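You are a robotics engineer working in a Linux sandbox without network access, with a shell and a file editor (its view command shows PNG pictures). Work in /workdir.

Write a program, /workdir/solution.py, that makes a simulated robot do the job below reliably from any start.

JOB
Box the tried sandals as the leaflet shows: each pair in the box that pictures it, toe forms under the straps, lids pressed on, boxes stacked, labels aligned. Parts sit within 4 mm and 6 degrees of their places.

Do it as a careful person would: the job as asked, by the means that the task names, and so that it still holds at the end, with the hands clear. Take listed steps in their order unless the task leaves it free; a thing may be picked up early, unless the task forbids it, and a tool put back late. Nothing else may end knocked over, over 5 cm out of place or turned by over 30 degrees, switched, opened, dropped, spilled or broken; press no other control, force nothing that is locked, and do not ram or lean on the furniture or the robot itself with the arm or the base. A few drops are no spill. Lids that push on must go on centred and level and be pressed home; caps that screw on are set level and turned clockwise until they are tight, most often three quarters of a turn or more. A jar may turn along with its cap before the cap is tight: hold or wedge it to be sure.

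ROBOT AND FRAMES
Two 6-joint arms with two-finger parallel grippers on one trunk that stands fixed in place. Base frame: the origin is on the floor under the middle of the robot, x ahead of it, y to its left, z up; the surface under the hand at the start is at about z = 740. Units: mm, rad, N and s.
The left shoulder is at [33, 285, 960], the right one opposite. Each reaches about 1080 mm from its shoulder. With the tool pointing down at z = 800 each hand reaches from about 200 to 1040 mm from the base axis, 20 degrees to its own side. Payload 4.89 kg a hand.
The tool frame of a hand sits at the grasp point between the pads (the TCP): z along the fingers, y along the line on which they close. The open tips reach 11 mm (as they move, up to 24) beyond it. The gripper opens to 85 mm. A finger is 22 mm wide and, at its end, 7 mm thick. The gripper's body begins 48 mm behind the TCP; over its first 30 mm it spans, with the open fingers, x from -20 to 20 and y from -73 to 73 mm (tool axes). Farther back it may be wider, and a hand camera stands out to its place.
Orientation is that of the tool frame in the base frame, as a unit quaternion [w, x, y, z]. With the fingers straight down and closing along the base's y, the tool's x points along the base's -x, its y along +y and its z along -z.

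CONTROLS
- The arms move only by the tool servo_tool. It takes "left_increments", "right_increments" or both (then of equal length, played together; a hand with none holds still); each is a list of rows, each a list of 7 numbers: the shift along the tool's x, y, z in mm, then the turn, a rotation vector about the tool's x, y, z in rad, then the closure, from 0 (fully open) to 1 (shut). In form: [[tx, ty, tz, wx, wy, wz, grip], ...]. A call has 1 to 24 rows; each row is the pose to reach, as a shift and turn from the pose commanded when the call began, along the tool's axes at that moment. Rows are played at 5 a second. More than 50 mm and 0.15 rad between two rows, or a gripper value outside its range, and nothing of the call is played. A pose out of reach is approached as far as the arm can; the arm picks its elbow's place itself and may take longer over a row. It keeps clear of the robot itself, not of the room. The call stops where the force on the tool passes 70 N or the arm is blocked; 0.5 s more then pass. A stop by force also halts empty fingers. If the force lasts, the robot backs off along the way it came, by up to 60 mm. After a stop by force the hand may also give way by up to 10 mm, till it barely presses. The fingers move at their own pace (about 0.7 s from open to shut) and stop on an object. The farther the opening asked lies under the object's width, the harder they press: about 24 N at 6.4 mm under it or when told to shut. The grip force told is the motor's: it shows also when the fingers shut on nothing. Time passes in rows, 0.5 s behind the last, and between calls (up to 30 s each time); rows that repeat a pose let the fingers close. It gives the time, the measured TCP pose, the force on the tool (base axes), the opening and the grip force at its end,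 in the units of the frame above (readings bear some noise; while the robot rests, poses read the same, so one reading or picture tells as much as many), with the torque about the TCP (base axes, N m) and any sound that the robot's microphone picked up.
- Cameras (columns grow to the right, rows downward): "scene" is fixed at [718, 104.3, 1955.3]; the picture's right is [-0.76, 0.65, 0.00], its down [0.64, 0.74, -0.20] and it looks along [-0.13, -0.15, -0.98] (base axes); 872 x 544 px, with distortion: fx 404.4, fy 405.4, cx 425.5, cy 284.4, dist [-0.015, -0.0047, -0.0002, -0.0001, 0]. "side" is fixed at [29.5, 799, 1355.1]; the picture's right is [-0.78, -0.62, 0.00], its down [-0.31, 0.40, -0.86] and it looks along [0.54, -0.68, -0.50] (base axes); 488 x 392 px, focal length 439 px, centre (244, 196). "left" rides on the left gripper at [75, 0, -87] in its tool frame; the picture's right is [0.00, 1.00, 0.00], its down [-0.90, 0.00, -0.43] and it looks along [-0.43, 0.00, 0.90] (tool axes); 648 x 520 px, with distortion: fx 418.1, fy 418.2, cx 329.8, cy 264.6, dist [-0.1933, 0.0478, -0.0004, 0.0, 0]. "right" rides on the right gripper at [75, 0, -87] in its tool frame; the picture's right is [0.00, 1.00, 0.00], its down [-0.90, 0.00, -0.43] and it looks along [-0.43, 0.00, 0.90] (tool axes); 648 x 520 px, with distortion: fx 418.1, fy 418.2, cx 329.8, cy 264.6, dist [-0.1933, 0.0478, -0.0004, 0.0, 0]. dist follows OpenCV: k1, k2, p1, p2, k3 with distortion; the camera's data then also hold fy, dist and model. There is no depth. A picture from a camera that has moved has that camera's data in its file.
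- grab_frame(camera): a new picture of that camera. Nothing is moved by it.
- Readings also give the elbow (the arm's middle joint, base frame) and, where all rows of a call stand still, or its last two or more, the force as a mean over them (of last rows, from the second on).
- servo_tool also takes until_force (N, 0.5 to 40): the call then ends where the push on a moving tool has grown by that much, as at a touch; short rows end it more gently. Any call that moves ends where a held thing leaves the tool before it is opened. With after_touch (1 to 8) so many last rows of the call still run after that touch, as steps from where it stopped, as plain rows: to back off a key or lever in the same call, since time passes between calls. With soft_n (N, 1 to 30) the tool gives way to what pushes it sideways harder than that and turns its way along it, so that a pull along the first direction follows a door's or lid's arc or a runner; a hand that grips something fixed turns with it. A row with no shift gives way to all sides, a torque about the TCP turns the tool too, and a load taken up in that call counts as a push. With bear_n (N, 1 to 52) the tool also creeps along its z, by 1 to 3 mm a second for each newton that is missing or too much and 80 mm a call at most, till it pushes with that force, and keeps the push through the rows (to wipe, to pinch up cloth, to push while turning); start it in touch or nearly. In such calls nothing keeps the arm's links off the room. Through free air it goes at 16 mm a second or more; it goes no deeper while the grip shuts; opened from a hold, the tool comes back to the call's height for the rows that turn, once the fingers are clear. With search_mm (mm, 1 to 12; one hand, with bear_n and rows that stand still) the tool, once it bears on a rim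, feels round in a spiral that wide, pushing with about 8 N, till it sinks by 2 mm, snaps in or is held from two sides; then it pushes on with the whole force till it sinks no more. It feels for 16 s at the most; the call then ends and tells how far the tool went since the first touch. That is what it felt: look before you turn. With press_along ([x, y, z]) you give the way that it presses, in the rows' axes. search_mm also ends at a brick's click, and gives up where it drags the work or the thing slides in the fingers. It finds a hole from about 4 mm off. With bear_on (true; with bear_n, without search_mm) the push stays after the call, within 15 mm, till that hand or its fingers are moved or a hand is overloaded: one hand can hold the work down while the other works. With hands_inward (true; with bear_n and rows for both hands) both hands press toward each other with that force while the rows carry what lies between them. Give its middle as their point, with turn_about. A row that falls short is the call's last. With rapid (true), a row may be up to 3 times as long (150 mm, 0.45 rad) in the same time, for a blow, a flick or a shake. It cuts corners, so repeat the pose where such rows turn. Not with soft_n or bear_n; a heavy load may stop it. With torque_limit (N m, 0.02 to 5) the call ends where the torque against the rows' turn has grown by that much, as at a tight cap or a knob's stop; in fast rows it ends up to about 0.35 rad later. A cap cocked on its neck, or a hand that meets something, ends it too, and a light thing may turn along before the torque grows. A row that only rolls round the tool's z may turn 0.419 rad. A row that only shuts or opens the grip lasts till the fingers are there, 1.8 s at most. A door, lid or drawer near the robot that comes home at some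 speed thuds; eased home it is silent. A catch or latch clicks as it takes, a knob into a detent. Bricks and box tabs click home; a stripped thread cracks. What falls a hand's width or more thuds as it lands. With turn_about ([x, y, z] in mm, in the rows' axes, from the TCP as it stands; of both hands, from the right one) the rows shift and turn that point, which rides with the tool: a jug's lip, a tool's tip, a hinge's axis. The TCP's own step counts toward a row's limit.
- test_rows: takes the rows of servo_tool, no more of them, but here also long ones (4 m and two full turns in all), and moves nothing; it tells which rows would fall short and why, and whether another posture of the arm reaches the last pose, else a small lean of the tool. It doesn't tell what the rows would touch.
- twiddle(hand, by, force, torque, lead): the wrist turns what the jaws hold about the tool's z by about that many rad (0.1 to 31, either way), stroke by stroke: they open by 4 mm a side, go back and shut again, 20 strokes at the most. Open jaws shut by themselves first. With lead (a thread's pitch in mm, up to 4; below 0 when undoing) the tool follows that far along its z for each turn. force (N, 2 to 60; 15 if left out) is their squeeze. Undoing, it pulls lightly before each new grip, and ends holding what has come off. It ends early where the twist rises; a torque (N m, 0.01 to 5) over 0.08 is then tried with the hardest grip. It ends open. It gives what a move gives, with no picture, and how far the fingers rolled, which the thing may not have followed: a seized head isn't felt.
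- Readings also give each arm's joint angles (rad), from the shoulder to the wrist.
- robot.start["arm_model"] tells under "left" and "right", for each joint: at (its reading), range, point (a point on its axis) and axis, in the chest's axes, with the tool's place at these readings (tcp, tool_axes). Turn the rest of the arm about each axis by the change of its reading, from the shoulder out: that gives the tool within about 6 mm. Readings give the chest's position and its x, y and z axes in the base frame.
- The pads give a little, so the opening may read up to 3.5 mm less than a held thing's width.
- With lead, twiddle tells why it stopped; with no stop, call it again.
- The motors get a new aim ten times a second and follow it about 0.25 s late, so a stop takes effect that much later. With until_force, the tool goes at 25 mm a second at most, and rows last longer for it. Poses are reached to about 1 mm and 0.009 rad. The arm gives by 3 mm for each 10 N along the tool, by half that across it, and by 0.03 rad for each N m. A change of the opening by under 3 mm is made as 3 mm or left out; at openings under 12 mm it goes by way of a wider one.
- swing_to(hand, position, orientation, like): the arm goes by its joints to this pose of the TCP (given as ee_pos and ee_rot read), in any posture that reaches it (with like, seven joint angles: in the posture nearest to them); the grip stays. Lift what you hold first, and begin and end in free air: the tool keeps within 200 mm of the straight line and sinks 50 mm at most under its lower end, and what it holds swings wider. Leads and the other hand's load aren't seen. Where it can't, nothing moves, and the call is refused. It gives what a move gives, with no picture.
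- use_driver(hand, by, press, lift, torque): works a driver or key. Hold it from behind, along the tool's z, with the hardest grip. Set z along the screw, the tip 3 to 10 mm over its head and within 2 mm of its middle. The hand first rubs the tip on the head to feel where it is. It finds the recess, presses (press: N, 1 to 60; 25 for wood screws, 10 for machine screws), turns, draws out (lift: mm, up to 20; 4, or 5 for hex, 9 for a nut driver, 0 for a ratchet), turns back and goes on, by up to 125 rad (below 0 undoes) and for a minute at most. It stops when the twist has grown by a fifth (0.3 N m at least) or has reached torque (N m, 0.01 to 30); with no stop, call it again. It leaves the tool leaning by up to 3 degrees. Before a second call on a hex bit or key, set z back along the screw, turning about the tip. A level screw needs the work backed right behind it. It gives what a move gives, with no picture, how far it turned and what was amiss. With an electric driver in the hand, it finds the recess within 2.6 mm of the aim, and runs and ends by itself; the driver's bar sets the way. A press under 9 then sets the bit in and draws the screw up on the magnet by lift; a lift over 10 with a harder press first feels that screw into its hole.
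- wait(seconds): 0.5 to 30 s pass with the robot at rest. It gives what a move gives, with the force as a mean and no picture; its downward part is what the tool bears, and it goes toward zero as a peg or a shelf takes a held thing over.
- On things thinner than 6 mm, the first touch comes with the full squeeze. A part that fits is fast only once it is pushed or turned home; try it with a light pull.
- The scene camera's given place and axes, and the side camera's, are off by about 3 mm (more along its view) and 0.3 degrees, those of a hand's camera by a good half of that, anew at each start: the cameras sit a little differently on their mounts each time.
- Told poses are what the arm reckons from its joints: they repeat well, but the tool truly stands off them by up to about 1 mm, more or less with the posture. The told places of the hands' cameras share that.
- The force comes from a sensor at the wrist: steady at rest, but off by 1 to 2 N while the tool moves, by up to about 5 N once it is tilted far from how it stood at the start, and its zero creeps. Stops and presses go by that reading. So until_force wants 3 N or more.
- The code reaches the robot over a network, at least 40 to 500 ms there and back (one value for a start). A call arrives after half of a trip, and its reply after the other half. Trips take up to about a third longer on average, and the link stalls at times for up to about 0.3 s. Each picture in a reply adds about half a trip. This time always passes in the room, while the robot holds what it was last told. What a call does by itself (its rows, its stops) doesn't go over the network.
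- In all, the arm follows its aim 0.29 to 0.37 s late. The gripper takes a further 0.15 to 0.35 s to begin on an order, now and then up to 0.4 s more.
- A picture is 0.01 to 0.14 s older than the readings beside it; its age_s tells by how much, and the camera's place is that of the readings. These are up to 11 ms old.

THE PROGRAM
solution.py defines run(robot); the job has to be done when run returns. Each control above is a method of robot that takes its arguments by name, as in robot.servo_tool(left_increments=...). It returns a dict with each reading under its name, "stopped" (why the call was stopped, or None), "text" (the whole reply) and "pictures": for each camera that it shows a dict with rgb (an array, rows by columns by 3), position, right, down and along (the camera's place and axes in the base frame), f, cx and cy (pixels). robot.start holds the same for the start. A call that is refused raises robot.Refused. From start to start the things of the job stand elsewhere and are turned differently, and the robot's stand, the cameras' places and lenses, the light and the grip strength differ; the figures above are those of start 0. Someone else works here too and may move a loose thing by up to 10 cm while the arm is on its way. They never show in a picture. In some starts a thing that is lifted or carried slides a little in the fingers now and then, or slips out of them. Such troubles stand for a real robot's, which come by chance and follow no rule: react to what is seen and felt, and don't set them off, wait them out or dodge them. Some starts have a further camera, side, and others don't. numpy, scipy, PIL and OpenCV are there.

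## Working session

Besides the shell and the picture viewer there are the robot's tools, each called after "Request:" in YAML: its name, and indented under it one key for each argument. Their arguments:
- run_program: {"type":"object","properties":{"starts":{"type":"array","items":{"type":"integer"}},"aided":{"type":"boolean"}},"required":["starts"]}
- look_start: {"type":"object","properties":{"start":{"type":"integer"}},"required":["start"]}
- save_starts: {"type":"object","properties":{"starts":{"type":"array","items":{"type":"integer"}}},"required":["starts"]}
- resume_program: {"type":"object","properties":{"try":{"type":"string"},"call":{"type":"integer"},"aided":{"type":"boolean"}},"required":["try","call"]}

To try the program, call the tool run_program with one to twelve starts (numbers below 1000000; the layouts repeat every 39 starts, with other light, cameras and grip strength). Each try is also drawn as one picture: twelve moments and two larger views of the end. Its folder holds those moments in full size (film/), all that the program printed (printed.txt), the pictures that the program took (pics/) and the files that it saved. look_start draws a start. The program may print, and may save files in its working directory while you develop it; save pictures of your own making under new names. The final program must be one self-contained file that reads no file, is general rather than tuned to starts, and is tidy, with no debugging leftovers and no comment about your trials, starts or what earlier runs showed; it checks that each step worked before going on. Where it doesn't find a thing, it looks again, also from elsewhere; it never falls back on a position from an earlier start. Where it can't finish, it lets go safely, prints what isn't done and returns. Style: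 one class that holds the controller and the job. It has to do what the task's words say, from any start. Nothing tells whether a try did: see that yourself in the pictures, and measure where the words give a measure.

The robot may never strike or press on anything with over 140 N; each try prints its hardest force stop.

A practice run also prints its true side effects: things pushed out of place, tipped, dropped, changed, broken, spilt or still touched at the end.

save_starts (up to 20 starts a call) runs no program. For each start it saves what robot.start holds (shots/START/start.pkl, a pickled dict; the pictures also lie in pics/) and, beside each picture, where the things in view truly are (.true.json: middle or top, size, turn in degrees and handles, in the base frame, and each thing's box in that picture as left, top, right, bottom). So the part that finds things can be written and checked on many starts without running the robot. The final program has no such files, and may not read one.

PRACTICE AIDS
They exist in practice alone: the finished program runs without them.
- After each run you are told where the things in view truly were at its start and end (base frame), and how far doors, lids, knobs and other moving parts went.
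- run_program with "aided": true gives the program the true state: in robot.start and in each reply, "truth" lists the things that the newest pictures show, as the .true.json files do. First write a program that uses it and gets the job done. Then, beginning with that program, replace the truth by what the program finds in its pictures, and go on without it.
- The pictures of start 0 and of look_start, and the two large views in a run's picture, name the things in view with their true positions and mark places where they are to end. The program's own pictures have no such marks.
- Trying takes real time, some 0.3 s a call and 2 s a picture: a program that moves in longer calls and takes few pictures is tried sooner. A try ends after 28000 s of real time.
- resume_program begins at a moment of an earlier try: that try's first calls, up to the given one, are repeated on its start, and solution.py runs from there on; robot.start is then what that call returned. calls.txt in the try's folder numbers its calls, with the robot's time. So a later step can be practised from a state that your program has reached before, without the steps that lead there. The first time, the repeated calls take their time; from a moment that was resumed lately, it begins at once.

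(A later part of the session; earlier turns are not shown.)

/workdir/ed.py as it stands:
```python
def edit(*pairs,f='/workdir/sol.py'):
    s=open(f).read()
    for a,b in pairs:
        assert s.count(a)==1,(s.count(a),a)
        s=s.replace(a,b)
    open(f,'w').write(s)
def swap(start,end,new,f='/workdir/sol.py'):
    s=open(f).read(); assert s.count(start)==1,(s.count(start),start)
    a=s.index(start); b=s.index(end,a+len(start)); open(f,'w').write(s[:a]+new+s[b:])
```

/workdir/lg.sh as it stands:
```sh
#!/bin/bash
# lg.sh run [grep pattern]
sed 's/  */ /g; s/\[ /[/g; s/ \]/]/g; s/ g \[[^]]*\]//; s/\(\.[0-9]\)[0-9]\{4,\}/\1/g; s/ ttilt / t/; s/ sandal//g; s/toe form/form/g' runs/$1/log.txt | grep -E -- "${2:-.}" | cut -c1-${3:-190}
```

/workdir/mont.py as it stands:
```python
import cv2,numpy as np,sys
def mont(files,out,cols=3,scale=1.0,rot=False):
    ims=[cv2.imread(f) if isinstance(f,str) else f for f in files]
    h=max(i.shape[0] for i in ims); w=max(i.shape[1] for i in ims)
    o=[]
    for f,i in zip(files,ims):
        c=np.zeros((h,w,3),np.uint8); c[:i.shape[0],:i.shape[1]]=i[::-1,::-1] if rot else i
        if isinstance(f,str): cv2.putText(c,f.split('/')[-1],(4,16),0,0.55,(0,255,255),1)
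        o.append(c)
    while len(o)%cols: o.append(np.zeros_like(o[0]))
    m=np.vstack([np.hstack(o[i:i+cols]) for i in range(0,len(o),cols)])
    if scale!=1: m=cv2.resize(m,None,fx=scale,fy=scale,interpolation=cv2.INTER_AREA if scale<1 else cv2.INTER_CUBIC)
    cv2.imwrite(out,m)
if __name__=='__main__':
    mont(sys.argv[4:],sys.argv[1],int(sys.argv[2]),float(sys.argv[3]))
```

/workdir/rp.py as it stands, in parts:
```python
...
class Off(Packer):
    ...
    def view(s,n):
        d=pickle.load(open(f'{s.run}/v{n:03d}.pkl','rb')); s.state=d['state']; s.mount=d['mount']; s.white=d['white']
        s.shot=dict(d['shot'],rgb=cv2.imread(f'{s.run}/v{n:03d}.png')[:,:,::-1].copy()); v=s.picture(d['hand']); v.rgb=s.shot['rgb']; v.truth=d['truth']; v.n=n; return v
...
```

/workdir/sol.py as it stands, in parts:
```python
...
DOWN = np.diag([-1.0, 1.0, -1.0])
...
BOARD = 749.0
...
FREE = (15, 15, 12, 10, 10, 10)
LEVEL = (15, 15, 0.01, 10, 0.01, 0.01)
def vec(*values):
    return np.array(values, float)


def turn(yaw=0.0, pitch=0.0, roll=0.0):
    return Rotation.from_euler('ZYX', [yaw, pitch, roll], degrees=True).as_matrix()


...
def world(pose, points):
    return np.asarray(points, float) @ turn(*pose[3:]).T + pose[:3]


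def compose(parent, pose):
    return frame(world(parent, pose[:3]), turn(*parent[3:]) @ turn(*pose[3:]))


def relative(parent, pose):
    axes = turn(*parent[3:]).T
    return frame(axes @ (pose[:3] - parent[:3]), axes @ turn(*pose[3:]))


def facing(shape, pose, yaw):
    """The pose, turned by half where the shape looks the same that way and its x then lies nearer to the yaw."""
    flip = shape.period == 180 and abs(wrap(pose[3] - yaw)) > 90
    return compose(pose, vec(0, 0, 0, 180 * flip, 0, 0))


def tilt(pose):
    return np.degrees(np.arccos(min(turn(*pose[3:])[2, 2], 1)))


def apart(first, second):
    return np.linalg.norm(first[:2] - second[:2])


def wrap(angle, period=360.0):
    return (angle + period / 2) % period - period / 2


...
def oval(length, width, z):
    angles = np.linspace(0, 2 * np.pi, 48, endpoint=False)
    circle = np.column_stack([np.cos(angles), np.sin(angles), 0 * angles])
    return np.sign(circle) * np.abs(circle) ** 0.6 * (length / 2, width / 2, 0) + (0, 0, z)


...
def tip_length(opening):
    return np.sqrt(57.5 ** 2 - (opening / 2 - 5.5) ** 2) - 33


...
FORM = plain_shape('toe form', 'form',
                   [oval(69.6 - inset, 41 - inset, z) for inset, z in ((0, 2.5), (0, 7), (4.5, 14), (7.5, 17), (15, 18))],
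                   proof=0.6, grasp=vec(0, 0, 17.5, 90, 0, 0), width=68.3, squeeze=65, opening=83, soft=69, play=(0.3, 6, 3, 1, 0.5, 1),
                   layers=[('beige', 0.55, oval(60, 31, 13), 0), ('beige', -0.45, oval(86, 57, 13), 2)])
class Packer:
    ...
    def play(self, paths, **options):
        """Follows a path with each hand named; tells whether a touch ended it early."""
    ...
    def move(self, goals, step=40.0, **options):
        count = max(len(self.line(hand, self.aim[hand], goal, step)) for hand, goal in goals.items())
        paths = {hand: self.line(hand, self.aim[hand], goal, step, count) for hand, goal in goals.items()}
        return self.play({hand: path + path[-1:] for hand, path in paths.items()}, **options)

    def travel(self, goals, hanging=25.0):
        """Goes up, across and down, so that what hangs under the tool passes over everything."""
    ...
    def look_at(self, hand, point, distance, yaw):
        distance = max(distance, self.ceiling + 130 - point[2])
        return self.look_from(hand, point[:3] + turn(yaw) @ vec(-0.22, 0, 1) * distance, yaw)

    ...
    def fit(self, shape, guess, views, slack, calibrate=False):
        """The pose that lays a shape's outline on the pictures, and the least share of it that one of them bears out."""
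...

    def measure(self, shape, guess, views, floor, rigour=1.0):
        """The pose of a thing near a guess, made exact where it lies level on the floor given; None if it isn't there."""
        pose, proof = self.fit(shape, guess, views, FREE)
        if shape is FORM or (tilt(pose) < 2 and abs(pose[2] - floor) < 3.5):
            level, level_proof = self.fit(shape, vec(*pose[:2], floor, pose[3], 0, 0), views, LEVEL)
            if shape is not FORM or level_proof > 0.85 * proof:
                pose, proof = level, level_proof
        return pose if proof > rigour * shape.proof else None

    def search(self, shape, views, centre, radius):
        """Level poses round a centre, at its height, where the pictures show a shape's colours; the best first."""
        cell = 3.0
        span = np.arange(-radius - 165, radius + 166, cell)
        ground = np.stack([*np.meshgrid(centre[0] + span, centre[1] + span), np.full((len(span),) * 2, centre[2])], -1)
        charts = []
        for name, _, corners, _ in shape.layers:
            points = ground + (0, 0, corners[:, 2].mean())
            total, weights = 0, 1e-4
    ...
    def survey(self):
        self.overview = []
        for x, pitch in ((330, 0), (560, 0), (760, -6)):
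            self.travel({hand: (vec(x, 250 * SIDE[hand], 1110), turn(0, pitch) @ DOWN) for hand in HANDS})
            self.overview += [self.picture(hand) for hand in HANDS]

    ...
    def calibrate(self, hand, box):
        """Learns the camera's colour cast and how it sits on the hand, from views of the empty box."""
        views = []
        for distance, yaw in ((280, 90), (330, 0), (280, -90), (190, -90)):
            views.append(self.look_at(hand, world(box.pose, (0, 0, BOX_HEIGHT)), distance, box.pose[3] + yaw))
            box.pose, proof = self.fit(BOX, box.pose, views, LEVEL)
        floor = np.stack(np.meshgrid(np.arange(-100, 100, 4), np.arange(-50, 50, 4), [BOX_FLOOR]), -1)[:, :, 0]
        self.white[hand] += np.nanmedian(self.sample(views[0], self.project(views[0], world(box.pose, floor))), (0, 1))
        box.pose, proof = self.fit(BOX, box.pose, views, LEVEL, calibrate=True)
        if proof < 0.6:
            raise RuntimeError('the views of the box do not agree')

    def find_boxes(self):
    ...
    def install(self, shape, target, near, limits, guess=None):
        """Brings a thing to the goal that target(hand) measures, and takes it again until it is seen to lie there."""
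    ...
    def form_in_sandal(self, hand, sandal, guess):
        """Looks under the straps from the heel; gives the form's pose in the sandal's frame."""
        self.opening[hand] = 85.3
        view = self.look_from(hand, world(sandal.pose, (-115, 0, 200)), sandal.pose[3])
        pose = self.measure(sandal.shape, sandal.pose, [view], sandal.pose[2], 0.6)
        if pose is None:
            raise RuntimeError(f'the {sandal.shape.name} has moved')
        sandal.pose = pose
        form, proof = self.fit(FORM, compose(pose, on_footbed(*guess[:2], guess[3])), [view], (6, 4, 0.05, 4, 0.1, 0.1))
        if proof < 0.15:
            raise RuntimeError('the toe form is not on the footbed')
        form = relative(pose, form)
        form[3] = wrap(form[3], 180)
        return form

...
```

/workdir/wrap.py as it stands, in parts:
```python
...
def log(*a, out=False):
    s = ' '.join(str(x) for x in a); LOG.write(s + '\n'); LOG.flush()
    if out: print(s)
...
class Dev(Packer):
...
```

Request:
resume_program:
  try: "runs/028_start7"
  call: 176
  aided: true

```text
start 7: the program ran to its end; ended at 445 s after 33 calls; force stops 0; side effects: none; picture: runs/029_start7/film.png
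truly, at the start (base frame, mm): coral slide sandal middle [493.0, -461.0, 773.0], turned -10.0 degrees; toe form middle [735.0, 385.0, 758.0], turned -174.0 degrees; coral slide sandal middle [537.0, 270.0, 775.0], turned 177.0 degrees; toe form middle [732.0, -458.0, 756.0], turned -56.0 degrees; lagoon sandal box middle [540.0, -113.0, 797.0], turned -90.0 degrees; teal cross-strap sandal middle [554.0, 427.0, 774.0], turned -4.0 degrees; toe form middle [842.0, 416.0, 758.0], turned -89.0 degrees; teal cross-strap sandal middle [537.0, -280.0, 774.0], turned 3.0 degrees; toe form middle [830.0, -452.0, 756.0], turned 6.0 degrees; navy box lid middle [812.0, 167.0, 763.0], turned 180.0 degrees; navy box lid middle [812.0, -177.0, 763.0], turned 180.0 degrees; coral sandal box middle [540.0, 103.0, 797.0], turned -90.0 degrees; returns board middle [640.0, -5.0, 744.0], turned -90.0 degrees; number one cube middle [680.0, -534.0, 754.0], turned -88.0 degrees; number nine cube middle [742.0, -534.0, 754.0], turned -89.0 degrees; number nine cube middle [680.0, -596.0, 754.0], turned -94.0 degrees
truly, at the end (base frame, mm): coral slide sandal middle [541.0, 146.0, 779.0], turned 0.0 degrees; toe form middle [566.0, 147.0, 774.0], turned -175.0 degrees; coral slide sandal middle [541.0, 59.0, 779.0], turned -179.0 degrees; toe form middle [732.0, -458.0, 756.0], turned -56.0 degrees; lagoon sandal box middle [540.0, -113.0, 797.0], turned -90.0 degrees; teal cross-strap sandal middle [554.0, 427.0, 774.0], turned -4.0 degrees; toe form middle [558.0, 59.0, 776.0], turned -178.0 degrees; teal cross-strap sandal middle [537.0, -280.0, 774.0], turned 3.0 degrees; toe form middle [830.0, -452.0, 756.0], turned 6.0 degrees; navy box lid middle [812.0, 167.0, 763.0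], turned -180.0 degrees; navy box lid middle [812.0, -177.0, 763.0], turned -180.0 degrees; coral sandal box middle [540.0, 103.0, 797.0], turned -90.0 degrees; returns board middle [640.0, -5.0, 744.0], turned -90.0 degrees; display board middle [765.0, -10.0, 487.0], turned -90.0 degrees; boxing leaflet middle [1025.0, -5.0, 873.0], turned -90.0 degrees
-66 30 [652.1  70.4 825.6] [652.4  70.7 825.8] [-0.2  0.8  0.5] 13.6 [('coral sli', [541.0, 59.0, 779.0], -179.0, 0), ('toe form', [598.0, 60.0, 777.0], -180.0, 1), ('coral san', [540.0, 103.0, 797.0], -90.0, 0)]
-66 10 [652.1  67.  805.9] [651.3  66.7 805.8] [-0.2  1.   0.8] 13.6 [('coral sli', [541.0, 59.0, 779.0], -179.0, 0), ('toe form', [598.0, 60.0, 777.0], -180.0, 1), ('coral san', [540.0, 103.0, 797.0], -90.0, 0)]
-66 0 [652.2  65.2 796. ] [652.4  65.  795.9] [-0.1  0.3  0.6] 13.6 [('coral sli', [541.0, 59.0, 779.0], -179.0, 0), ('toe form', [598.0, 60.0, 777.0], -180.0, 1), ('coral san', [540.0, 103.0, 797.0], -90.0, 0)]
-58 0 [644.2  65.2 796. ] [644.2  64.8 796. ] [0.5 0.7 0.6] 13.6 [('coral sli', [541.0, 59.0, 779.0], -179.0, 0), ('toe form', [598.0, 60.0, 777.0], -180.0, 1), ('coral san', [540.0, 103.0, 797.0], -90.0, 0)]
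-50 0 [636.2  65.1 796. ] [637.3  65.5 796. ] [0.2 0.4 0.3] 13.6 [('coral sli', [541.0, 59.0, 779.0], -179.0, 0), ('toe form', [593.0, 59.0, 777.0], -179.0, 1), ('coral san', [540.0, 103.0, 797.0], -90.0, 0)]
-40 0 [626.2  65.  796. ] [625.4  65.  795.8] [0.6 0.8 0.1] 13.6 [('coral sli', [541.0, 59.0, 779.0], -179.0, 0), ('toe form', [581.0, 58.0, 776.0], -179.0, 3), ('coral san', [540.0, 103.0, 797.0], -90.0, 0)]
-28 0 [614.2  64.9 796. ] [614.6  64.4 795.9] [ 0.5  0.5 -0.1] 13.6 [('coral sli', [541.0, 59.0, 779.0], -179.0, 0), ('toe form', [571.0, 58.0, 776.0], -179.0, 3), ('coral san', [540.0, 103.0, 797.0], -90.0, 0)]
-16 0 [602.2  64.8 796. ] [601.6  65.7 795.8] [0.5 0.3 0. ] 13.6 [('coral sli', [541.0, 59.0, 779.0], -179.0, 0), ('toe form', [558.0, 59.0, 776.0], -178.0, 2), ('coral san', [540.0, 103.0, 797.0], -90.0, 0)]
-23 2 [609.2  65.2 798. ] [609.1  64.8 798.1] [ 0.3  0.5 -0.1] 13.6 [('coral sli', [541.0, 59.0, 779.0], -179.0, 0), ('toe form', [558.0, 59.0, 776.0], -178.0, 2), ('coral san', [540.0, 103.0, 797.0], -90.0, 0)]
-23 40 [609.1  71.8 835.4] [609.1  71.6 835.8] [-0.1  0.5  0.3] 13.6 [('coral sli', [541.0, 59.0, 779.0], -179.0, 0), ('toe form', [558.0, 59.0, 776.0], -178.0, 2), ('coral san', [540.0, 103.0, 797.0], -90.0, 0)]
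```

```bash
cd /workdir && cat > tmp/x.py <<'E'
from ed import *
swap("    def measure(self","    def search(",'''    def measure(self, shape, guess, views, floor, rigour=1.0):
        """The pose of a thing near a guess, made exact where it lies level on the floor given; None if it isn't there."""
        free, free_proof = self.fit(shape, guess, views, FREE)
        pose, proof = max((self.fit(shape, vec(*start[:2], floor, start[3], 0, 0), views, LEVEL) for start in (guess, free)),
                          key=lambda result: result[1])
        if (tilt(free) > 2 or abs(free[2] - floor) > 3.5) and proof < free_proof * (0.85 if shape is FORM else 1):
            pose, proof = free, free_proof
        return pose if proof > rigour * shape.proof else None

''')
edit(("""        pose = self.measure(sandal.shape, sandal.pose, [view], sandal.pose[2], 0.6)
        if pose is None:
""","""        pose, proof = self.fit(sandal.shape, sandal.pose, [view], LEVEL)
        if proof < 0.25:
"""))
E
python - < tmp/x.py; cat > exp1.py <<'E'

def run(robot):
    try: exp(robot)
    except Exception: log(traceback.format_exc()[-300:], out=True)
def exp(robot):
    d = Dev(robot); d.survey()
    goal = vec(800, 130, 777, 90, 0, 0)
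    hand, pose = d.install(FORM, lambda h: goal, goal + (0, 200, 0, 0, 0, 0), (9, 9, 9))
    pose = facing(FORM, pose, 90)
    def look(g):
        v = d.look_at(hand, g, 200, 0); p, q = d.fit(FORM, g, [v], LEVEL); t = min((t for t in v.truth if 'toe' in t['name']), key=lambda t: apart(vec(*t['centre']), p))
        return p, q, t
    pose = look(pose)[0]
    T = [('flat', 0, 0, 2, 0, 0), ('flat', 0, 0, 2, 0, 0), ('flat', 0, 0, 2, 3, 0), ('flat', 0, 0, 2, -3, 0), ('flat', 0, 0, 6, 0, 0), ('flat', 0, 0, 6, 0, 0)]
    T += [('two', 14, 0, 2, e, 0) for e in (-1.5, 0, 1.5)] + [('two', 14, 10, 3.5, e, 0) for e in (-1.5, 0, 1.5)] + [('two', 22, 0, 2, e, 0) for e in (-1.5, 1.5)]
    T += [('two', 7, 0, 2, e, 0) for e in (-1.5, 0, 1.5)] + [('two', 7, 10, 3, e, 0) for e in (-1.5, 0, 1.5)] + [('two', 0, 0, 2, e, 0) for e in (-1.5, 1.5)]
    for kind, op, lean, h, e, fy in T:
        way = 90 if pose[1] < 167 else -90
        pose = facing(FORM, pose, way); S = vec(*world(pose, (-35, 0, 0)), way, 0, 0)
        lead = 7 if kind == 'flat' else 10
        axes = turn(way + fy) @ turn(0, 0, lean) @ turn(-way if kind == 'flat' else 90 - way) @ DOWN
        tool = lambda x, rise=0: (world(S, (x - lead, e, h + rise)) - tip_length(op) * axes[:, 2], axes)
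        d.opening[hand] = op
        d.travel({hand: tool(-8, 30)}); d.move({hand: tool(-8)}, step=5)
        path = [tool(x) for x in np.linspace(-8, 80, 30)]
        d.play({hand: path + path[-1:] * 2 + [tool(76), tool(72, 2), tool(72, 30)]})
        d.opening[hand] = 85
        y0 = wrap(pose[3] - way)
        pose, q, t = look(compose(S, vec(115, 0, 0, 0, 0, 0)))
        log(kind, op, 'lean', lean, 'h', h, 'e', e, f'yaw0 {y0:.1f} ->', relative(S, pose)[[0, 1, 3]] - (115, 0, 0), f'q {q:.2f} true', wrap(t['yaw'] - way, 180), out=True)
E
cat sol.py wrap.py exp1.py > solution.py
```

```text
(no output)
```

Request:
run_program:
  starts: [33]
  aided: true

```text
start 33: the program ran to its end; ended at 297 s after 149 calls; force stops 0; side effects: none; picture: runs/030_start33/film.png
truly, at the start (base frame, mm): coral slide sandal middle [360.0, -457.0, 774.0], turned -151.0 degrees; toe form middle [581.0, 417.0, 758.0], turned -69.0 degrees; coral slide sandal middle [437.0, 270.0, 775.0], turned 177.0 degrees; toe form middle [549.0, -450.0, 757.0], turned -48.0 degrees; lagoon sandal box middle [440.0, -113.0, 797.0], turned -90.0 degrees; teal cross-strap sandal middle [413.0, 380.0, 774.0], turned -177.0 degrees; toe form middle [797.0, 402.0, 758.0], turned 178.0 degrees; teal cross-strap sandal middle [437.0, -280.0, 774.0], turned 3.0 degrees; toe form middle [785.0, -455.0, 756.0], turned 82.0 degrees; navy box lid middle [712.0, 167.0, 763.0], turned 180.0 degrees; navy box lid middle [712.0, -177.0, 763.0], turned 180.0 degrees; coral sandal box middle [440.0, 103.0, 797.0], turned -90.0 degrees; returns board middle [540.0, -5.0, 744.0], turned -90.0 degrees; number one cube middle [580.0, -534.0, 754.0], turned -88.0 degrees; number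 nine cube middle [642.0, -534.0, 754.0], turned -89.0 degrees; number three cube middle [704.0, -534.0, 754.0], turned -92.0 degrees
truly, at the end (base frame, mm): coral slide sandal middle [360.0, -457.0, 774.0], turned -151.0 degrees; toe form middle [581.0, 417.0, 758.0], turned -69.0 degrees; coral slide sandal middle [437.0, 270.0, 775.0], turned 177.0 degrees; toe form middle [549.0, -450.0, 757.0], turned -48.0 degrees; lagoon sandal box middle [440.0, -113.0, 797.0], turned -90.0 degrees; teal cross-strap sandal middle [413.0, 380.0, 774.0], turned -177.0 degrees; toe form middle [797.0, 131.0, 786.0], turned -91.0 degrees; teal cross-strap sandal middle [437.0, -280.0, 774.0], turned 3.0 degrees; toe form middle [785.0, -455.0, 756.0], turned 82.0 degrees; navy box lid middle [712.0, 167.0, 763.0], turned -180.0 degrees; navy box lid middle [712.0, -177.0, 763.0], turned 180.0 degrees; boxing leaflet middle [926.0, 53.0, 873.0], turned -91.0 degrees; returns board middle [540.0, -5.0, 744.0], turned -90.0 degrees; coral sandal box middle [440.0, 103.0, 797.0], turned -90.0 degrees; number one cube middle [580.0, -534.0, 754.0], turned -88.0 degrees; number nine cube middle [580.0, -596.0, 754.0], turned -94.0 degrees
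   EXC in set_down c146 v44: stopped in row 4 (left hand): the held thing left the tool; the commanded pose is now the measured one
   EXC in install c149 v44: the toe form could not be put in its place
^^^^^^^^^^^^^^^^^^^^^^^^^^
  File "solution.py", line 944, in f
    try: r = inner(s, *a, **k)
             ~~~~~^^^^^^^^^^^^
  File "solution.py", line 689, in install
    raise RuntimeError(f'the {shape.name} could not be put in its place')
RuntimeError: the toe form could not be put in its place
```

```bash
cd /workdir && ./lg.sh 030_start33 '< find|!|EXC|set_down|< pick' 170| head -20; sed -i 's/vec(800, 130, 777/vec(712, 125, 777/' exp1.py; cat sol.py wrap.py exp1.py > solution.py
```

```text
 < find (left, [798.3 404.4 749. 178.6 0. 0.], v7)
 !short 18 left [796. 402.2 762.] [795. 401.9 764.5] [-1.7 0.1 5.5]
 < pick w 69.0 [-1.7 0.1 5.5] grasp [0.5 0.3 19.7 -90.2 0.2 0.2]
 > set_down c19 t34 ([800. 130. 777. 90. 0. 0.])
 < find (left, [795.3 131.8 783.4 92. -2.9 3.3], v12)
 < pick w 68.2 [0.2 -0.2 2.2] grasp [-0.1 0.4 17.7 -90.3 0.1 0.1]
 > set_down c37 t73 ([800. 130. 777. 90. 0. 0.])
 !stop 45 stopped in row 4 (left hand): the force on the tool changed by as much as was asked; the commanded pose now lies on the row's line, as far along as th ('l', [80
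 < find (left, [793.7 132.7 782.8 89.7 -1.3 3.4], v17)
 < pick w 68.2 [0. -0.7 1.9] grasp [-0.5 0.6 17.8 -89.9 -0.1 -0.4]
 > set_down c55 t109 ([800. 130. 777. 90. 0. 0.])
 < find (left, [793.7 133. 783.1 90.3 -2.4 3.4], v22)
 < pick w 68.2 [0. -0.5 1.3] grasp [0.2 0.3 18.1 -90.1 -0.1 -0.]
 > set_down c73 t145 ([800. 130. 777. 90. 0. 0.])
 < find (left, [794.5 133.5 782.8 90.2 -1.9 3.4], v27)
 < pick w 67.9 [0. -0.7 2.5] grasp [0.6 -0.6 17.9 -90. 0.1 -0.1]
 > set_down c91 t181 ([800. 130. 777. 90. 0. 0.])
 < find (left, [793.6 131.9 783.2 90.3 -3.3 3.6], v32)
 < pick w 68.2 [-0.3 -0.4 0.6] grasp [0.4 -0.5 18. -90.1 -0.2 -0.3]
 > set_down c109 t217 ([800. 130. 777. 90. 0. 0.])
```

```bash
cd /workdir && cat > tmp/x.py <<'E'
from ed import *
edit(("oval(69.6 - inset, 41 - inset, z)","oval(70 - inset, 41.3 - inset, z)"),
("""        if (tilt(free) > 2 or abs(free[2] - floor) > 3.5) and proof < free_proof * (0.85 if shape is FORM else 1):
""","""        doubt = 1 if shape is not FORM else 0.85 if floor < BOARD + 10 else 0.6
        if (tilt(free) > 2 or abs(free[2] - floor) > 3.5) and proof < doubt * free_proof:
"""))
edit(("d = Dev(robot); d.survey()","d = Dev(robot); d.find_boxes()"),("(9, 9, 9))","(12, 12, 12))"),f='exp1.py')
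E
python - < tmp/x.py; cat sol.py wrap.py exp1.py > solution.py
```

```text
(no output)
```

Request:
run_program:
  starts: [33]
  aided: true

```text
start 33: the program ran to its end; ended at 61 s after 33 calls; force stops 0; side effects: none; picture: runs/031_start33/film.png
truly, at the start (base frame, mm): coral slide sandal middle [360.0, -457.0, 774.0], turned -151.0 degrees; toe form middle [581.0, 417.0, 758.0], turned -69.0 degrees; coral slide sandal middle [437.0, 270.0, 775.0], turned 177.0 degrees; toe form middle [549.0, -450.0, 757.0], turned -48.0 degrees; lagoon sandal box middle [440.0, -113.0, 797.0], turned -90.0 degrees; teal cross-strap sandal middle [413.0, 380.0, 774.0], turned -177.0 degrees; toe form middle [797.0, 402.0, 758.0], turned 178.0 degrees; teal cross-strap sandal middle [437.0, -280.0, 774.0], turned 3.0 degrees; toe form middle [785.0, -455.0, 756.0], turned 82.0 degrees; navy box lid middle [712.0, 167.0, 763.0], turned 180.0 degrees; navy box lid middle [712.0, -177.0, 763.0], turned 180.0 degrees; coral sandal box middle [440.0, 103.0, 797.0], turned -90.0 degrees; returns board middle [540.0, -5.0, 744.0], turned -90.0 degrees; number one cube middle [580.0, -534.0, 754.0], turned -88.0 degrees; number nine cube middle [642.0, -534.0, 754.0], turned -89.0 degrees; number three cube middle [704.0, -534.0, 754.0], turned -92.0 degrees
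truly, at the end (base frame, mm): coral slide sandal middle [360.0, -457.0, 774.0], turned -151.0 degrees; toe form middle [581.0, 417.0, 758.0], turned -69.0 degrees; coral slide sandal middle [437.0, 270.0, 775.0], turned 177.0 degrees; toe form middle [549.0, -450.0, 757.0], turned -48.0 degrees; lagoon sandal box middle [440.0, -113.0, 797.0], turned -90.0 degrees; teal cross-strap sandal middle [413.0, 380.0, 774.0], turned -177.0 degrees; toe form middle [797.0, 402.0, 758.0], turned 178.0 degrees; teal cross-strap sandal middle [437.0, -280.0, 774.0], turned 3.0 degrees; toe form middle [785.0, -455.0, 756.0], turned 82.0 degrees; navy box lid middle [712.0, 167.0, 763.0], turned 180.0 degrees; navy box lid middle [712.0, -177.0, 763.0], turned 180.0 degrees; coral sandal box middle [440.0, 103.0, 797.0], turned -90.0 degrees; returns board middle [540.0, -5.0, 744.0], turned -90.0 degrees
   EXC in find c33 v18: no box was found
[1]
                 ~~~~~~~~~^^^^^^^^^^^^^^^^^^^^^^^^^^^^^^^^^^^^^^^^^^^^^^^^
  File "solution.py", line 945, in f
    try: r = inner(s, *a, **k)
             ~~~~~^^^^^^^^^^^^
  File "solution.py", line 522, in find
    raise LookupError(f'no {shape.name} was found')
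LookupError: no box was found
```

```bash
cd /workdir && ./lg.sh 031_start33 . 170| head -32
```

```text
 > survey c0 t0 ()
 > find c9 t10 (box, [439. 106. 749. 0. 0. 0.], [439. 106. 749. 0. 0. 0.], left, 130)
 fit box [7] -> [442.5 105.8 748.2 0.1 -0.3 0.3] q 0.97 ERR [2.3 2.6 -0.8] 0.1 t0
 fit box [7] -> [442.6 105.5 749. 0.1 0. 0.] q 0.96 ERR [2.6 2.5 -0.] 0.1 t0
 fit box [7] -> [442.6 105.5 749. 0.1 0. 0.] q 0.96 ERR [2.6 2.5 -0.] 0.1 t0
 < find (left, [442.6 105.5 749. 0.1 0. 0.], v7)
 > find c12 t21 (box, [439. -110. 749. 0. 0. 0.], [439. -110. 749. 0. 0. 0.], right, 130)
 fit box [8] -> [439.1 -111.3 751.8 0.2 0. 0.2] q 0.98 ERR [-0.9 1.5 2.8] 0.2 t0
 fit box [8] -> [439.7 -111.7 749. 0.2 0. 0.] q 0.47 ERR [-0.3 1.3 0.] 0.2 t0
 fit box [8] -> [439.4 -111.7 749. 0.2 0. 0.] q 0.35 ERR [-0.6 1.3 0.] 0.2 t0
 fit box [8] -> [439.1 -111.3 751.8 0.2 0. 0.2] q 0.98 ERR [-0.9 1.5 2.8] 0.2 t0
 fit box [8] -> [439.6 -111.7 749. 0.2 0. 0.] q 0.44 ERR [-0.4 1.3 0.] 0.2 t0
 fit box [8] -> [439.4 -111.7 749. 0.2 0. 0.] q 0.35 ERR [-0.6 1.3 0.] 0.2 t0
 fit box [9] -> [439. -111.5 751.9 0.2 0. 0.2] q 0.98 ERR [-1. 1.3 2.9] 0.2 t0
 fit box [9] -> [437.9 -111.9 749. 0.2 -0. 0.] q 0.52 ERR [-2.1 1.1 0.] 0.2 t0
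 fit box [9] -> [437.9 -111.9 749. 0.2 -0. 0.] q 0.52 ERR [-2.1 1.1 0.] 0.2 t0
 fit box [9] -> [439. -111.5 751.9 0.2 0. 0.2] q 0.98 ERR [-1. 1.3 2.9] 0.2 t0
 fit box [9] -> [438. -111.9 749. 0.2 -0. 0.] q 0.52 ERR [-2. 1.1 0.] 0.2 t0
 fit box [9] -> [437.9 -111.9 749. 0.2 -0. 0.] q 0.52 ERR [-2.1 1.1 0.] 0.2 t0
 > survey c17 t33 ()
 fit box [16] -> [439. -111.4 751.8 0.2 0. 0.2] q 0.97 ERR [-1. 1.4 2.8] 0.2 t0
 fit box [16] -> [440. -111.8 749. 0.2 0. 0.] q 0.52 ERR [0. 1.2 0.] 0.2 t0
 fit box [16] -> [440. -111.8 749. 0.2 0. 0.] q 0.52 ERR [-0. 1.2 0.] 0.2 t0
 fit box [16] -> [439. -111.4 751.8 0.2 0. 0.2] q 0.97 ERR [-1. 1.4 2.8] 0.2 t0
 fit box [16] -> [440. -111.8 749. 0.2 0. 0.] q 0.52 ERR [0. 1.2 0.] 0.2 t0
 fit box [16] -> [440. -111.8 749. 0.2 0. 0.] q 0.52 ERR [-0. 1.2 0.] 0.2 t0
 fit box [17] -> [439. -111. 752.1 0.2 0. 0.2] q 0.98 ERR [-1. 1.8 3.1] 0.2 t0
 fit box [17] -> [438.9 -111.5 749. 0.2 -0. 0.] q 0.34 ERR [-1.1 1.5 0.] 0.2 t0
 fit box [17] -> [437.8 -111.6 749. 0.2 -0. 0.] q 0.53 ERR [-2.2 1.4 0.] 0.2 t0
 fit box [17] -> [439. -111. 752.1 0.2 0. 0.2] q 0.98 ERR [-1. 1.8 3.1] 0.2 t0
 fit box [17] -> [438.4 -111.6 749. 0.2 -0. 0.] q 0.41 ERR [-1.6 1.4 0.] 0.2 t0
 fit box [17] -> [437.8 -111.6 749. 0.2 -0. 0.] q 0.53 ERR [-2.2 1.4 0.] 0.2 t0
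```

```bash
cd /workdir && cat > tmp/x.py <<'E'
from ed import *
edit(("""            pose, proof = free, free_proof
        return pose if proof > rigour * shape.proof else None
""","""            pose = free
        return pose if max(proof, free_proof) > rigour * shape.proof else None
"""),
("""        views = []
        for distance, yaw in""","""        views = []
        box.pose = vec(*box.pose[:2], BOARD, box.pose[3], 0, 0)
        for distance, yaw in"""))
E
python - < tmp/x.py; cat sol.py wrap.py exp1.py > solution.py
```

```text
(no output)
```

Request:
run_program:
  starts: [33]
  aided: true

```text
start 33: the program ran to its end; ended at 658 s after 238 calls; force stops 0; side effects: none; picture: runs/032_start33/film.png
truly, at the start (base frame, mm): coral slide sandal middle [360.0, -457.0, 774.0], turned -151.0 degrees; toe form middle [581.0, 417.0, 758.0], turned -69.0 degrees; coral slide sandal middle [437.0, 270.0, 775.0], turned 177.0 degrees; toe form middle [549.0, -450.0, 757.0], turned -48.0 degrees; lagoon sandal box middle [440.0, -113.0, 797.0], turned -90.0 degrees; teal cross-strap sandal middle [413.0, 380.0, 774.0], turned -177.0 degrees; toe form middle [797.0, 402.0, 758.0], turned 178.0 degrees; teal cross-strap sandal middle [437.0, -280.0, 774.0], turned 3.0 degrees; toe form middle [785.0, -455.0, 756.0], turned 82.0 degrees; navy box lid middle [712.0, 167.0, 763.0], turned 180.0 degrees; navy box lid middle [712.0, -177.0, 763.0], turned 180.0 degrees; coral sandal box middle [440.0, 103.0, 797.0], turned -90.0 degrees; returns board middle [540.0, -5.0, 744.0], turned -90.0 degrees; number one cube middle [580.0, -534.0, 754.0], turned -88.0 degrees; number nine cube middle [642.0, -534.0, 754.0], turned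 -89.0 degrees; number three cube middle [704.0, -534.0, 754.0], turned -92.0 degrees
truly, at the end (base frame, mm): coral slide sandal middle [360.0, -458.0, 774.0], turned -151.0 degrees; toe form middle [581.0, 417.0, 758.0], turned -69.0 degrees; coral slide sandal middle [437.0, 270.0, 775.0], turned 177.0 degrees; toe form middle [549.0, -451.0, 757.0], turned -49.0 degrees; lagoon sandal box middle [440.0, -113.0, 797.0], turned -90.0 degrees; teal cross-strap sandal middle [413.0, 380.0, 774.0], turned -177.0 degrees; toe form middle [704.0, 180.0, 786.0], turned 138.0 degrees; teal cross-strap sandal middle [437.0, -280.0, 774.0], turned 3.0 degrees; toe form middle [785.0, -456.0, 756.0], turned 82.0 degrees; navy box lid middle [714.0, 152.0, 763.0], turned 180.0 degrees; navy box lid middle [712.0, -177.0, 763.0], turned 180.0 degrees; boxing leaflet middle [926.0, 53.0, 873.0], turned -91.0 degrees; returns board middle [540.0, -5.0, 744.0], turned -90.0 degrees; coral sandal box middle [440.0, 103.0, 797.0], turned -90.0 degrees; number one cube middle [580.0, -534.0, 754.0], turned -88.0 degrees; number nine cube middle [580.0, -596.0, 754.0], turned -94.0 degrees
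   EXC in set_down c51 v21: stopped in row 5 (left hand): the held thing left the tool; the commanded pose is now the measured one
   EXC in set_down c63 v24: stopped in row 5 (left hand): the held thing left the tool; the commanded pose is now the measured one
flat 0 lean 0 h 2 e 0 yaw0 0.1 -> [ 2.1 -1.3 -0.6] q 0.67 true -1.0
flat 0 lean 0 h 2 e 0 yaw0 -0.6 -> [ 1.   3.9 -3.4] q 0.65 true -4.0
flat 0 lean 0 h 2 e 3 yaw0 -3.4 -> [ 1.3 -6.9 -3.2] q 0.65 true -3.0
flat 0 lean 0 h 2 e -3 yaw0 -3.2 -> [ 1.7  5.2 -3.2] q 0.67 true -3.0
flat 0 lean 0 h 6 e 0 yaw0 -3.2 -> [-3.2 -4.1 -0.1] q 0.63 true -1.0
flat 0 lean 0 h 6 e 0 yaw0 -0.1 -> [-5.4  7.1  4.6] q 0.71 true 5.0
two 14 lean 0 h 2 e -1.5 yaw0 4.6 -> [ 0.2 -0.8  2.5] q 0.57 true 3.0
two 14 lean 0 h 2 e 0 yaw0 2.5 -> [-0.1 -1.   4.9] q 0.65 true 6.0
two 14 lean 0 h 2 e 1.5 yaw0 4.9 -> [0.2 2.3 3.6] q 0.66 true 3.0
two 14 lean 10 h 3.5 e -1.5 yaw0 3.6 -> [-0.4  0.3 -3.3] q 0.69 true -4.0
two 14 lean 10 h 3.5 e 0 yaw0 -3.3 -> [-0.8  2.   2.7] q 0.67 true 2.0
two 14 lean 10 h 3.5 e 1.5 yaw0 2.7 -> [-0.8  1.6  7.5] q 0.67 true 7.0
two 22 lean 0 h 2 e -1.5 yaw0 7.5 -> [-1.8  1.8 15.3] q 0.57 true 17.0
two 22 lean 0 h 2 e 1.5 yaw0 15.3 -> [-5.9  8.8 31.5] q 0.57 true 34.0
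two 7 lean 0 h 2 e -1.5 yaw0 31.5 -> [0. 0. 0.] q 0.00 true 48.0
two 7 lean 0 h 2 e 0 yaw0 0.0 -> [ 0. -0.  0.] q 0.00 true 48.0
two 7 lean 0 h 2 e 1.5 yaw0 0.0 -> [0. 0. 0.] q 0.00 true 48.0
two 7 lean 10 h 3 e -1.5 yaw0 0.0 -> [ 0. -0.  0.] q 0.00 true 48.0
two 7 lean 10 h 3 e 0 yaw0 0.0 -> [0. 0. 0.] q 0.00 true 48.0
two 7 lean 10 h 3 e 1.5 yaw0 0.0 -> [ 0. -0.  0.] q 0.00 true 48.0
two 0 lean 0 h 2 e -1.5 yaw0 0.0 -> [0. 0. 0.] q 0.00 true 48.0
two 0 lean 0 h 2 e 1.5 yaw0 0.0 -> [ 0. -0.  0.] q 0.00 true 48.0
```

```bash
cd /workdir && ./lg.sh 032_start33 . 200| awk '/> install/{f=1} f' | grep -v -E 'load_offset c|form \[(2[0-9]|1[0-9]), ' | head -70; cat > tmp/x.py <<'E'
from rp import *
o=Off('032_start33')
for n in range(28,42):
    v=o.view(n); print(n,[(t['name'][:4],t['centre'],t['yaw'],t['tilt']) for t in v.truth if 600<t['centre'][0]<800 and abs(t['centre'][1]-160)<130])
E
python - < tmp/x.py
```

```text
 > install c39 t88 (form, [712. 325. 777. 90. 0. 0.], (12, 12, 12))
 > find c39 t88 (form, None, [712. 325. 777. 90. 0. 0.], None)
 !short 40 right [330. -560. 1080.] [327.3 -559.5 1079.5] [-0.5 0. 0.2]
 fit form [19] -> [796.2 402.3 748.7 -1.7 1.1 3.6] q 0.97 ERR [-0.6 -0.3 -0.4] 0.3 t0
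 fit form [19] -> [796.3 402.1 749. -1.6 0. -0.] q 0.97 ERR [-0.7 0.1 -0.] 0.4 t0
 fit form [19] -> [796.3 402.1 749. -1.8 0. -0.] q 0.97 ERR [-0.7 0.1 -0.] 0.2 t0
 < find (left, [796.3 402.1 749. 178.4 -0. 0.], v19)
 > pick c42 t99 (left, form, [796.3 402.1 749. 178.4 -0. 0.], v19)
 fit form [21] -> [796.3 401.7 748.4 177.7 -0.1 0.] q 0.86 ERR [0.3 -0.3 -0.6] -0.3 t1
 < load_offset [0.2 0.4 -0.6 -0.2 -0.1 0.]
 < pick w 68.2 [-0.7 -0.2 2.5] grasp [-0.1 -0.1 17.8 -90.3 0. 0.3]
 > set_down c49 t113 ([712. 125. 777. 90. 0. 0.])
 !stop 51 stopped in row 5 (left hand): the held thing left the tool; the commanded pose is now the measured one ('l', [744.1, 230.8, 891.4], [-0.2, 0.3, 0.0], 64.4)
 EXC in set_down c51 v21: stopped in row 5 (left hand): the held thing left the tool; the commanded pose is now the measured one
 > recover c51 t121 ()
 < recover [744.3 230.9 873.6 11.8 -0.2 -0.1]
 > find c54 t126 (form, [744.3 230.9 749. 11.8 0. 0.], [712. 325. 777. 90. 0. 0.], left)
 fit form [22] -> [731.9 238.6 780.1 29.4 1. 2.9] q 0.88 ERR [0.3 1.3 3.1] -0.6 t0
 fit form [22] -> [736.2 235.3 749. 18. 0. -0.] q 0.32 ERR [4.2 -1.7 -28.] -12.0 t0
 fit form [22] -> [735. 237.2 749. 27.8 -0. 0.] q 0.40 ERR [3. 0.2 -28.] -2.2 t0
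 < find (left, [731.9 238.6 780.1 29.4 1. 2.9], v22)
 > pick c56 t128 (left, form, [731.9 238.6 780.1 29.4 1. 2.9], v22)
 fit form [24] -> [731.6 239.2 778.2 29.6 0. 0.] q 0.90 ERR [-0.4 1.2 1.2] -0.4 t0
 < load_offset [0. 0.2 -1.9 0.3 0. 0.]
 < pick w 67.5 [-0.4 -0.5 0.2] grasp [-0.3 -0.5 17.5 -89.9 -0.4 0.1]
 > set_down c62 t138 ([712. 125. 777. 90. 0. 0.])
 !stop 63 stopped in row 5 (left hand): the held thing left the tool; the commanded pose is now the measured one ('l', [732.0, 236.9, 889.6], [-0.5, 0.0, -0.4], 64.4)
 EXC in set_down c63 v24: stopped in row 5 (left hand): the held thing left the tool; the commanded pose is now the measured one
 > recover c63 t140 ()
 < recover [732. 237.6 872.1 27.5 0. 0.3]
 > find c66 t145 (form, [732. 237.6 777. 27.5 0. 0.], [712. 325. 777. 90. 0. 0.], left)
 fit form [25] -> [730.3 238.7 782.1 30.3 -2. 3.4] q 1.00 ERR [-0.7 1.1 5.1] 0.3 t0
 fit form [25] -> [730.6 238. 777. 30.1 0. -0.] q 0.70 ERR [-0.4 1. 0.] 0.1 t0
 fit form [25] -> [730.6 237.9 777. 30.2 0. -0.] q 0.70 ERR [-0.4 0.9 0.] 0.2 t0
 < find (left, [730.6 238. 777. 30.1 0. -0.], v25)
 > pick c68 t148 (left, form, [730.6 238. 777. 30.1 0. -0.], v25)
 fit form [27] -> [730.2 238.5 777.9 29.9 -0. -0.2] q 0.88 ERR [-0.8 1.5 0.9] -0.1 t0
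 < load_offset [0. 0.7 0.9 -0.2 -0. -0.2]
 < pick w 68.2 [-0.4 -0.2 0.6] grasp [-0.5 -0.4 17.4 -90. 0. -0.]
 > set_down c74 t156 ([712. 125. 777. 90. 0. 0.])
 fit form [28] -> [713.1 125.2 872. -90.3 0.1 -0.1] q 0.83 ERR [2.2 0.2 2.] -0.3 t0
 < load_offset [-0. 0.4 1.8 -0.3 -0. -0.2]
 fit form [29] -> [714.1 124.9 788.4 -90.8 -0.3 -0.6] q 0.69 ERR [3.2 -0.1 2.4] 0.2 t1
 < load_offset [0. 1.1 2. -0.2 -0. -0.2]
 > find c83 t174 (form, [712. 125. 777. 90. 0. 0.], [712. 325. 777. 90. 0. 0.], left)
 fit form [30] -> [708.8 125.9 782.5 90.1 -2.1 4.6] q 0.99 ERR [-0.5 0.5 5.5] 1.1 t0
 fit form [30] -> [709.7 125.6 777. 90. 0. -0.] q 0.59 ERR [-0.3 0.6 0.] 1.0 t0
 fit form [30] -> [709.7 125.6 777. 90. 0. -0.] q 0.59 ERR [-0.3 0.6 0.] 1.0 t0
 < find (left, [708.8 125.9 782.5 90.1 -2.1 4.6], v30)
 > pick c86 t182 (left, form, [708.8 125.9 782.5 90.1 -2.1 4.6], v30)
 fit form [30, 31] -> [709.6 125.6 778.3 89.9 -0.3 -3.5] q 0.68 ERR [-1. 0.6 1.3] 0.9 t0
 fit form [30, 31] -> [707.6 126.4 782.5 88.9 -0. -0.] q 0.21 ERR [-2.4 1.4 5.5] -0.1 t0
 fit form [30, 31] -> [707.6 126.4 782.5 88.9 -0. -0.] q 0.21 ERR [-2.4 1.4 5.5] -0.1 t0
 fit form [32] -> [709.9 125.6 776.1 89.8 -0.3 -3.3] q 0.86 ERR [-0.6 0.6 -0.9] 0.8 t0
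 < load_offset [0. -0.2 -2.2 -0.1 -0. 0.2]
 < pick w 68.2 [-0.1 -0.3 0.5] grasp [-0.4 0.7 17.8 -90. -0. -0.]
 > set_down c92 t191 ([712. 125. 777. 90. 0. 0.])
 fit form [33] -> [712.1 125.2 869.1 -90.3 0.1 -0.1] q 0.86 ERR [1.1 -0.9 1.1] -0.3 t4
 < load_offset [-0.1 0.4 2.4 -0.3 -0. -0.1]
 fit form [34] -> [713.1 125.2 786.3 -90.8 0.2 0.1] q 0.76 ERR [2.1 -0.8 1.3] 0.2 t4
 < load_offset [-0.1 1.3 2.2 -0.3 -0. -0.1]
 !stop 100 stopped in row 4 (left hand): the force on the tool changed by as much as was asked; the commanded pose now lies on the row's line, as far along as th ('l', [712.1, 125.3, 796.1], [0.0, 0.0
 > find c101 t210 (form, [712. 125. 777. 90. 0. 0.], [712. 325. 777. 90. 0. 0.], left)
 fit form [35] -> [709.1 125.7 782.3 90.4 -2.1 4.5] q 1.00 ERR [-0.2 0.4 5.3] 0.4 t0
 fit form [35] -> [710. 125.6 777. 90.1 -0. -0.] q 0.67 ERR [-0. 0.6 0.] 0.1 t0
 fit form [35] -> [710. 125.6 777. 90.2 -0. -0.] q 0.67 ERR [-0. 0.6 0.] 0.2 t0
 < find (left, [710. 125.6 777. 90.1 -0. -0.], v35)
 < install (left, [710. 125.6 777. 90.1 -0. -0.])
 fit form [36] -> [709.9 125.6 777. 90.1 -0. -0.] q 0.64 ERR [-0.1 0.6 0.] 0.1 t0
 fit form [37] -> [711.3 207.7 777. 89.4 -0. 0.] q 0.67 ERR [-0.7 0.7 0.] 0.4 t0
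28 [('toe ', [711.0, 125.0, 879.0], -90.0, 0), ('navy', [712.0, 167.0, 763.0], 180.0, 0)]
29 [('toe ', [711.0, 125.0, 795.0], -91.0, 1), ('navy', [712.0, 167.0, 763.0], 180.0, 0)]
30 [('toe ', [710.0, 125.0, 786.0], -91.0, 0), ('navy', [712.0, 167.0, 763.0], 180.0, 0)]
31 [('toe ', [710.0, 125.0, 786.0], -91.0, 0), ('navy', [712.0, 167.0, 763.0], 180.0, 0)]
32 [('toe ', [710.0, 125.0, 786.0], -91.0, 0), ('navy', [712.0, 167.0, 763.0], 180.0, 0)]
33 [('toe ', [711.0, 126.0, 877.0], 90.0, 4), ('navy', [712.0, 167.0, 763.0], 180.0, 0)]
34 [('toe ', [711.0, 126.0, 794.0], 89.0, 4), ('navy', [712.0, 167.0, 763.0], 180.0, 0)]
35 [('toe ', [710.0, 125.0, 786.0], 90.0, 0), ('navy', [712.0, 167.0, 763.0], 180.0, 0)]
36 [('toe ', [710.0, 125.0, 786.0], 90.0, 0), ('navy', [712.0, 167.0, 763.0], 180.0, 0)]
37 [('toe ', [712.0, 207.0, 786.0], 89.0, 0), ('navy', [712.0, 167.0, 763.0], 180.0, 0)]
38 [('toe ', [716.0, 126.0, 786.0], 86.0, 0), ('navy', [712.0, 167.0, 763.0], 180.0, 0)]
39 [('toe ', [721.0, 207.0, 786.0], 87.0, 0), ('navy', [712.0, 168.0, 763.0], 180.0, 0)]
40 [('toe ', [728.0, 126.0, 786.0], 87.0, 0), ('navy', [712.0, 168.0, 763.0], 180.0, 0)]
41 [('toe ', [730.0, 203.0, 786.0], 89.0, 0), ('navy', [713.0, 172.0, 763.0], -180.0, 0)]
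```

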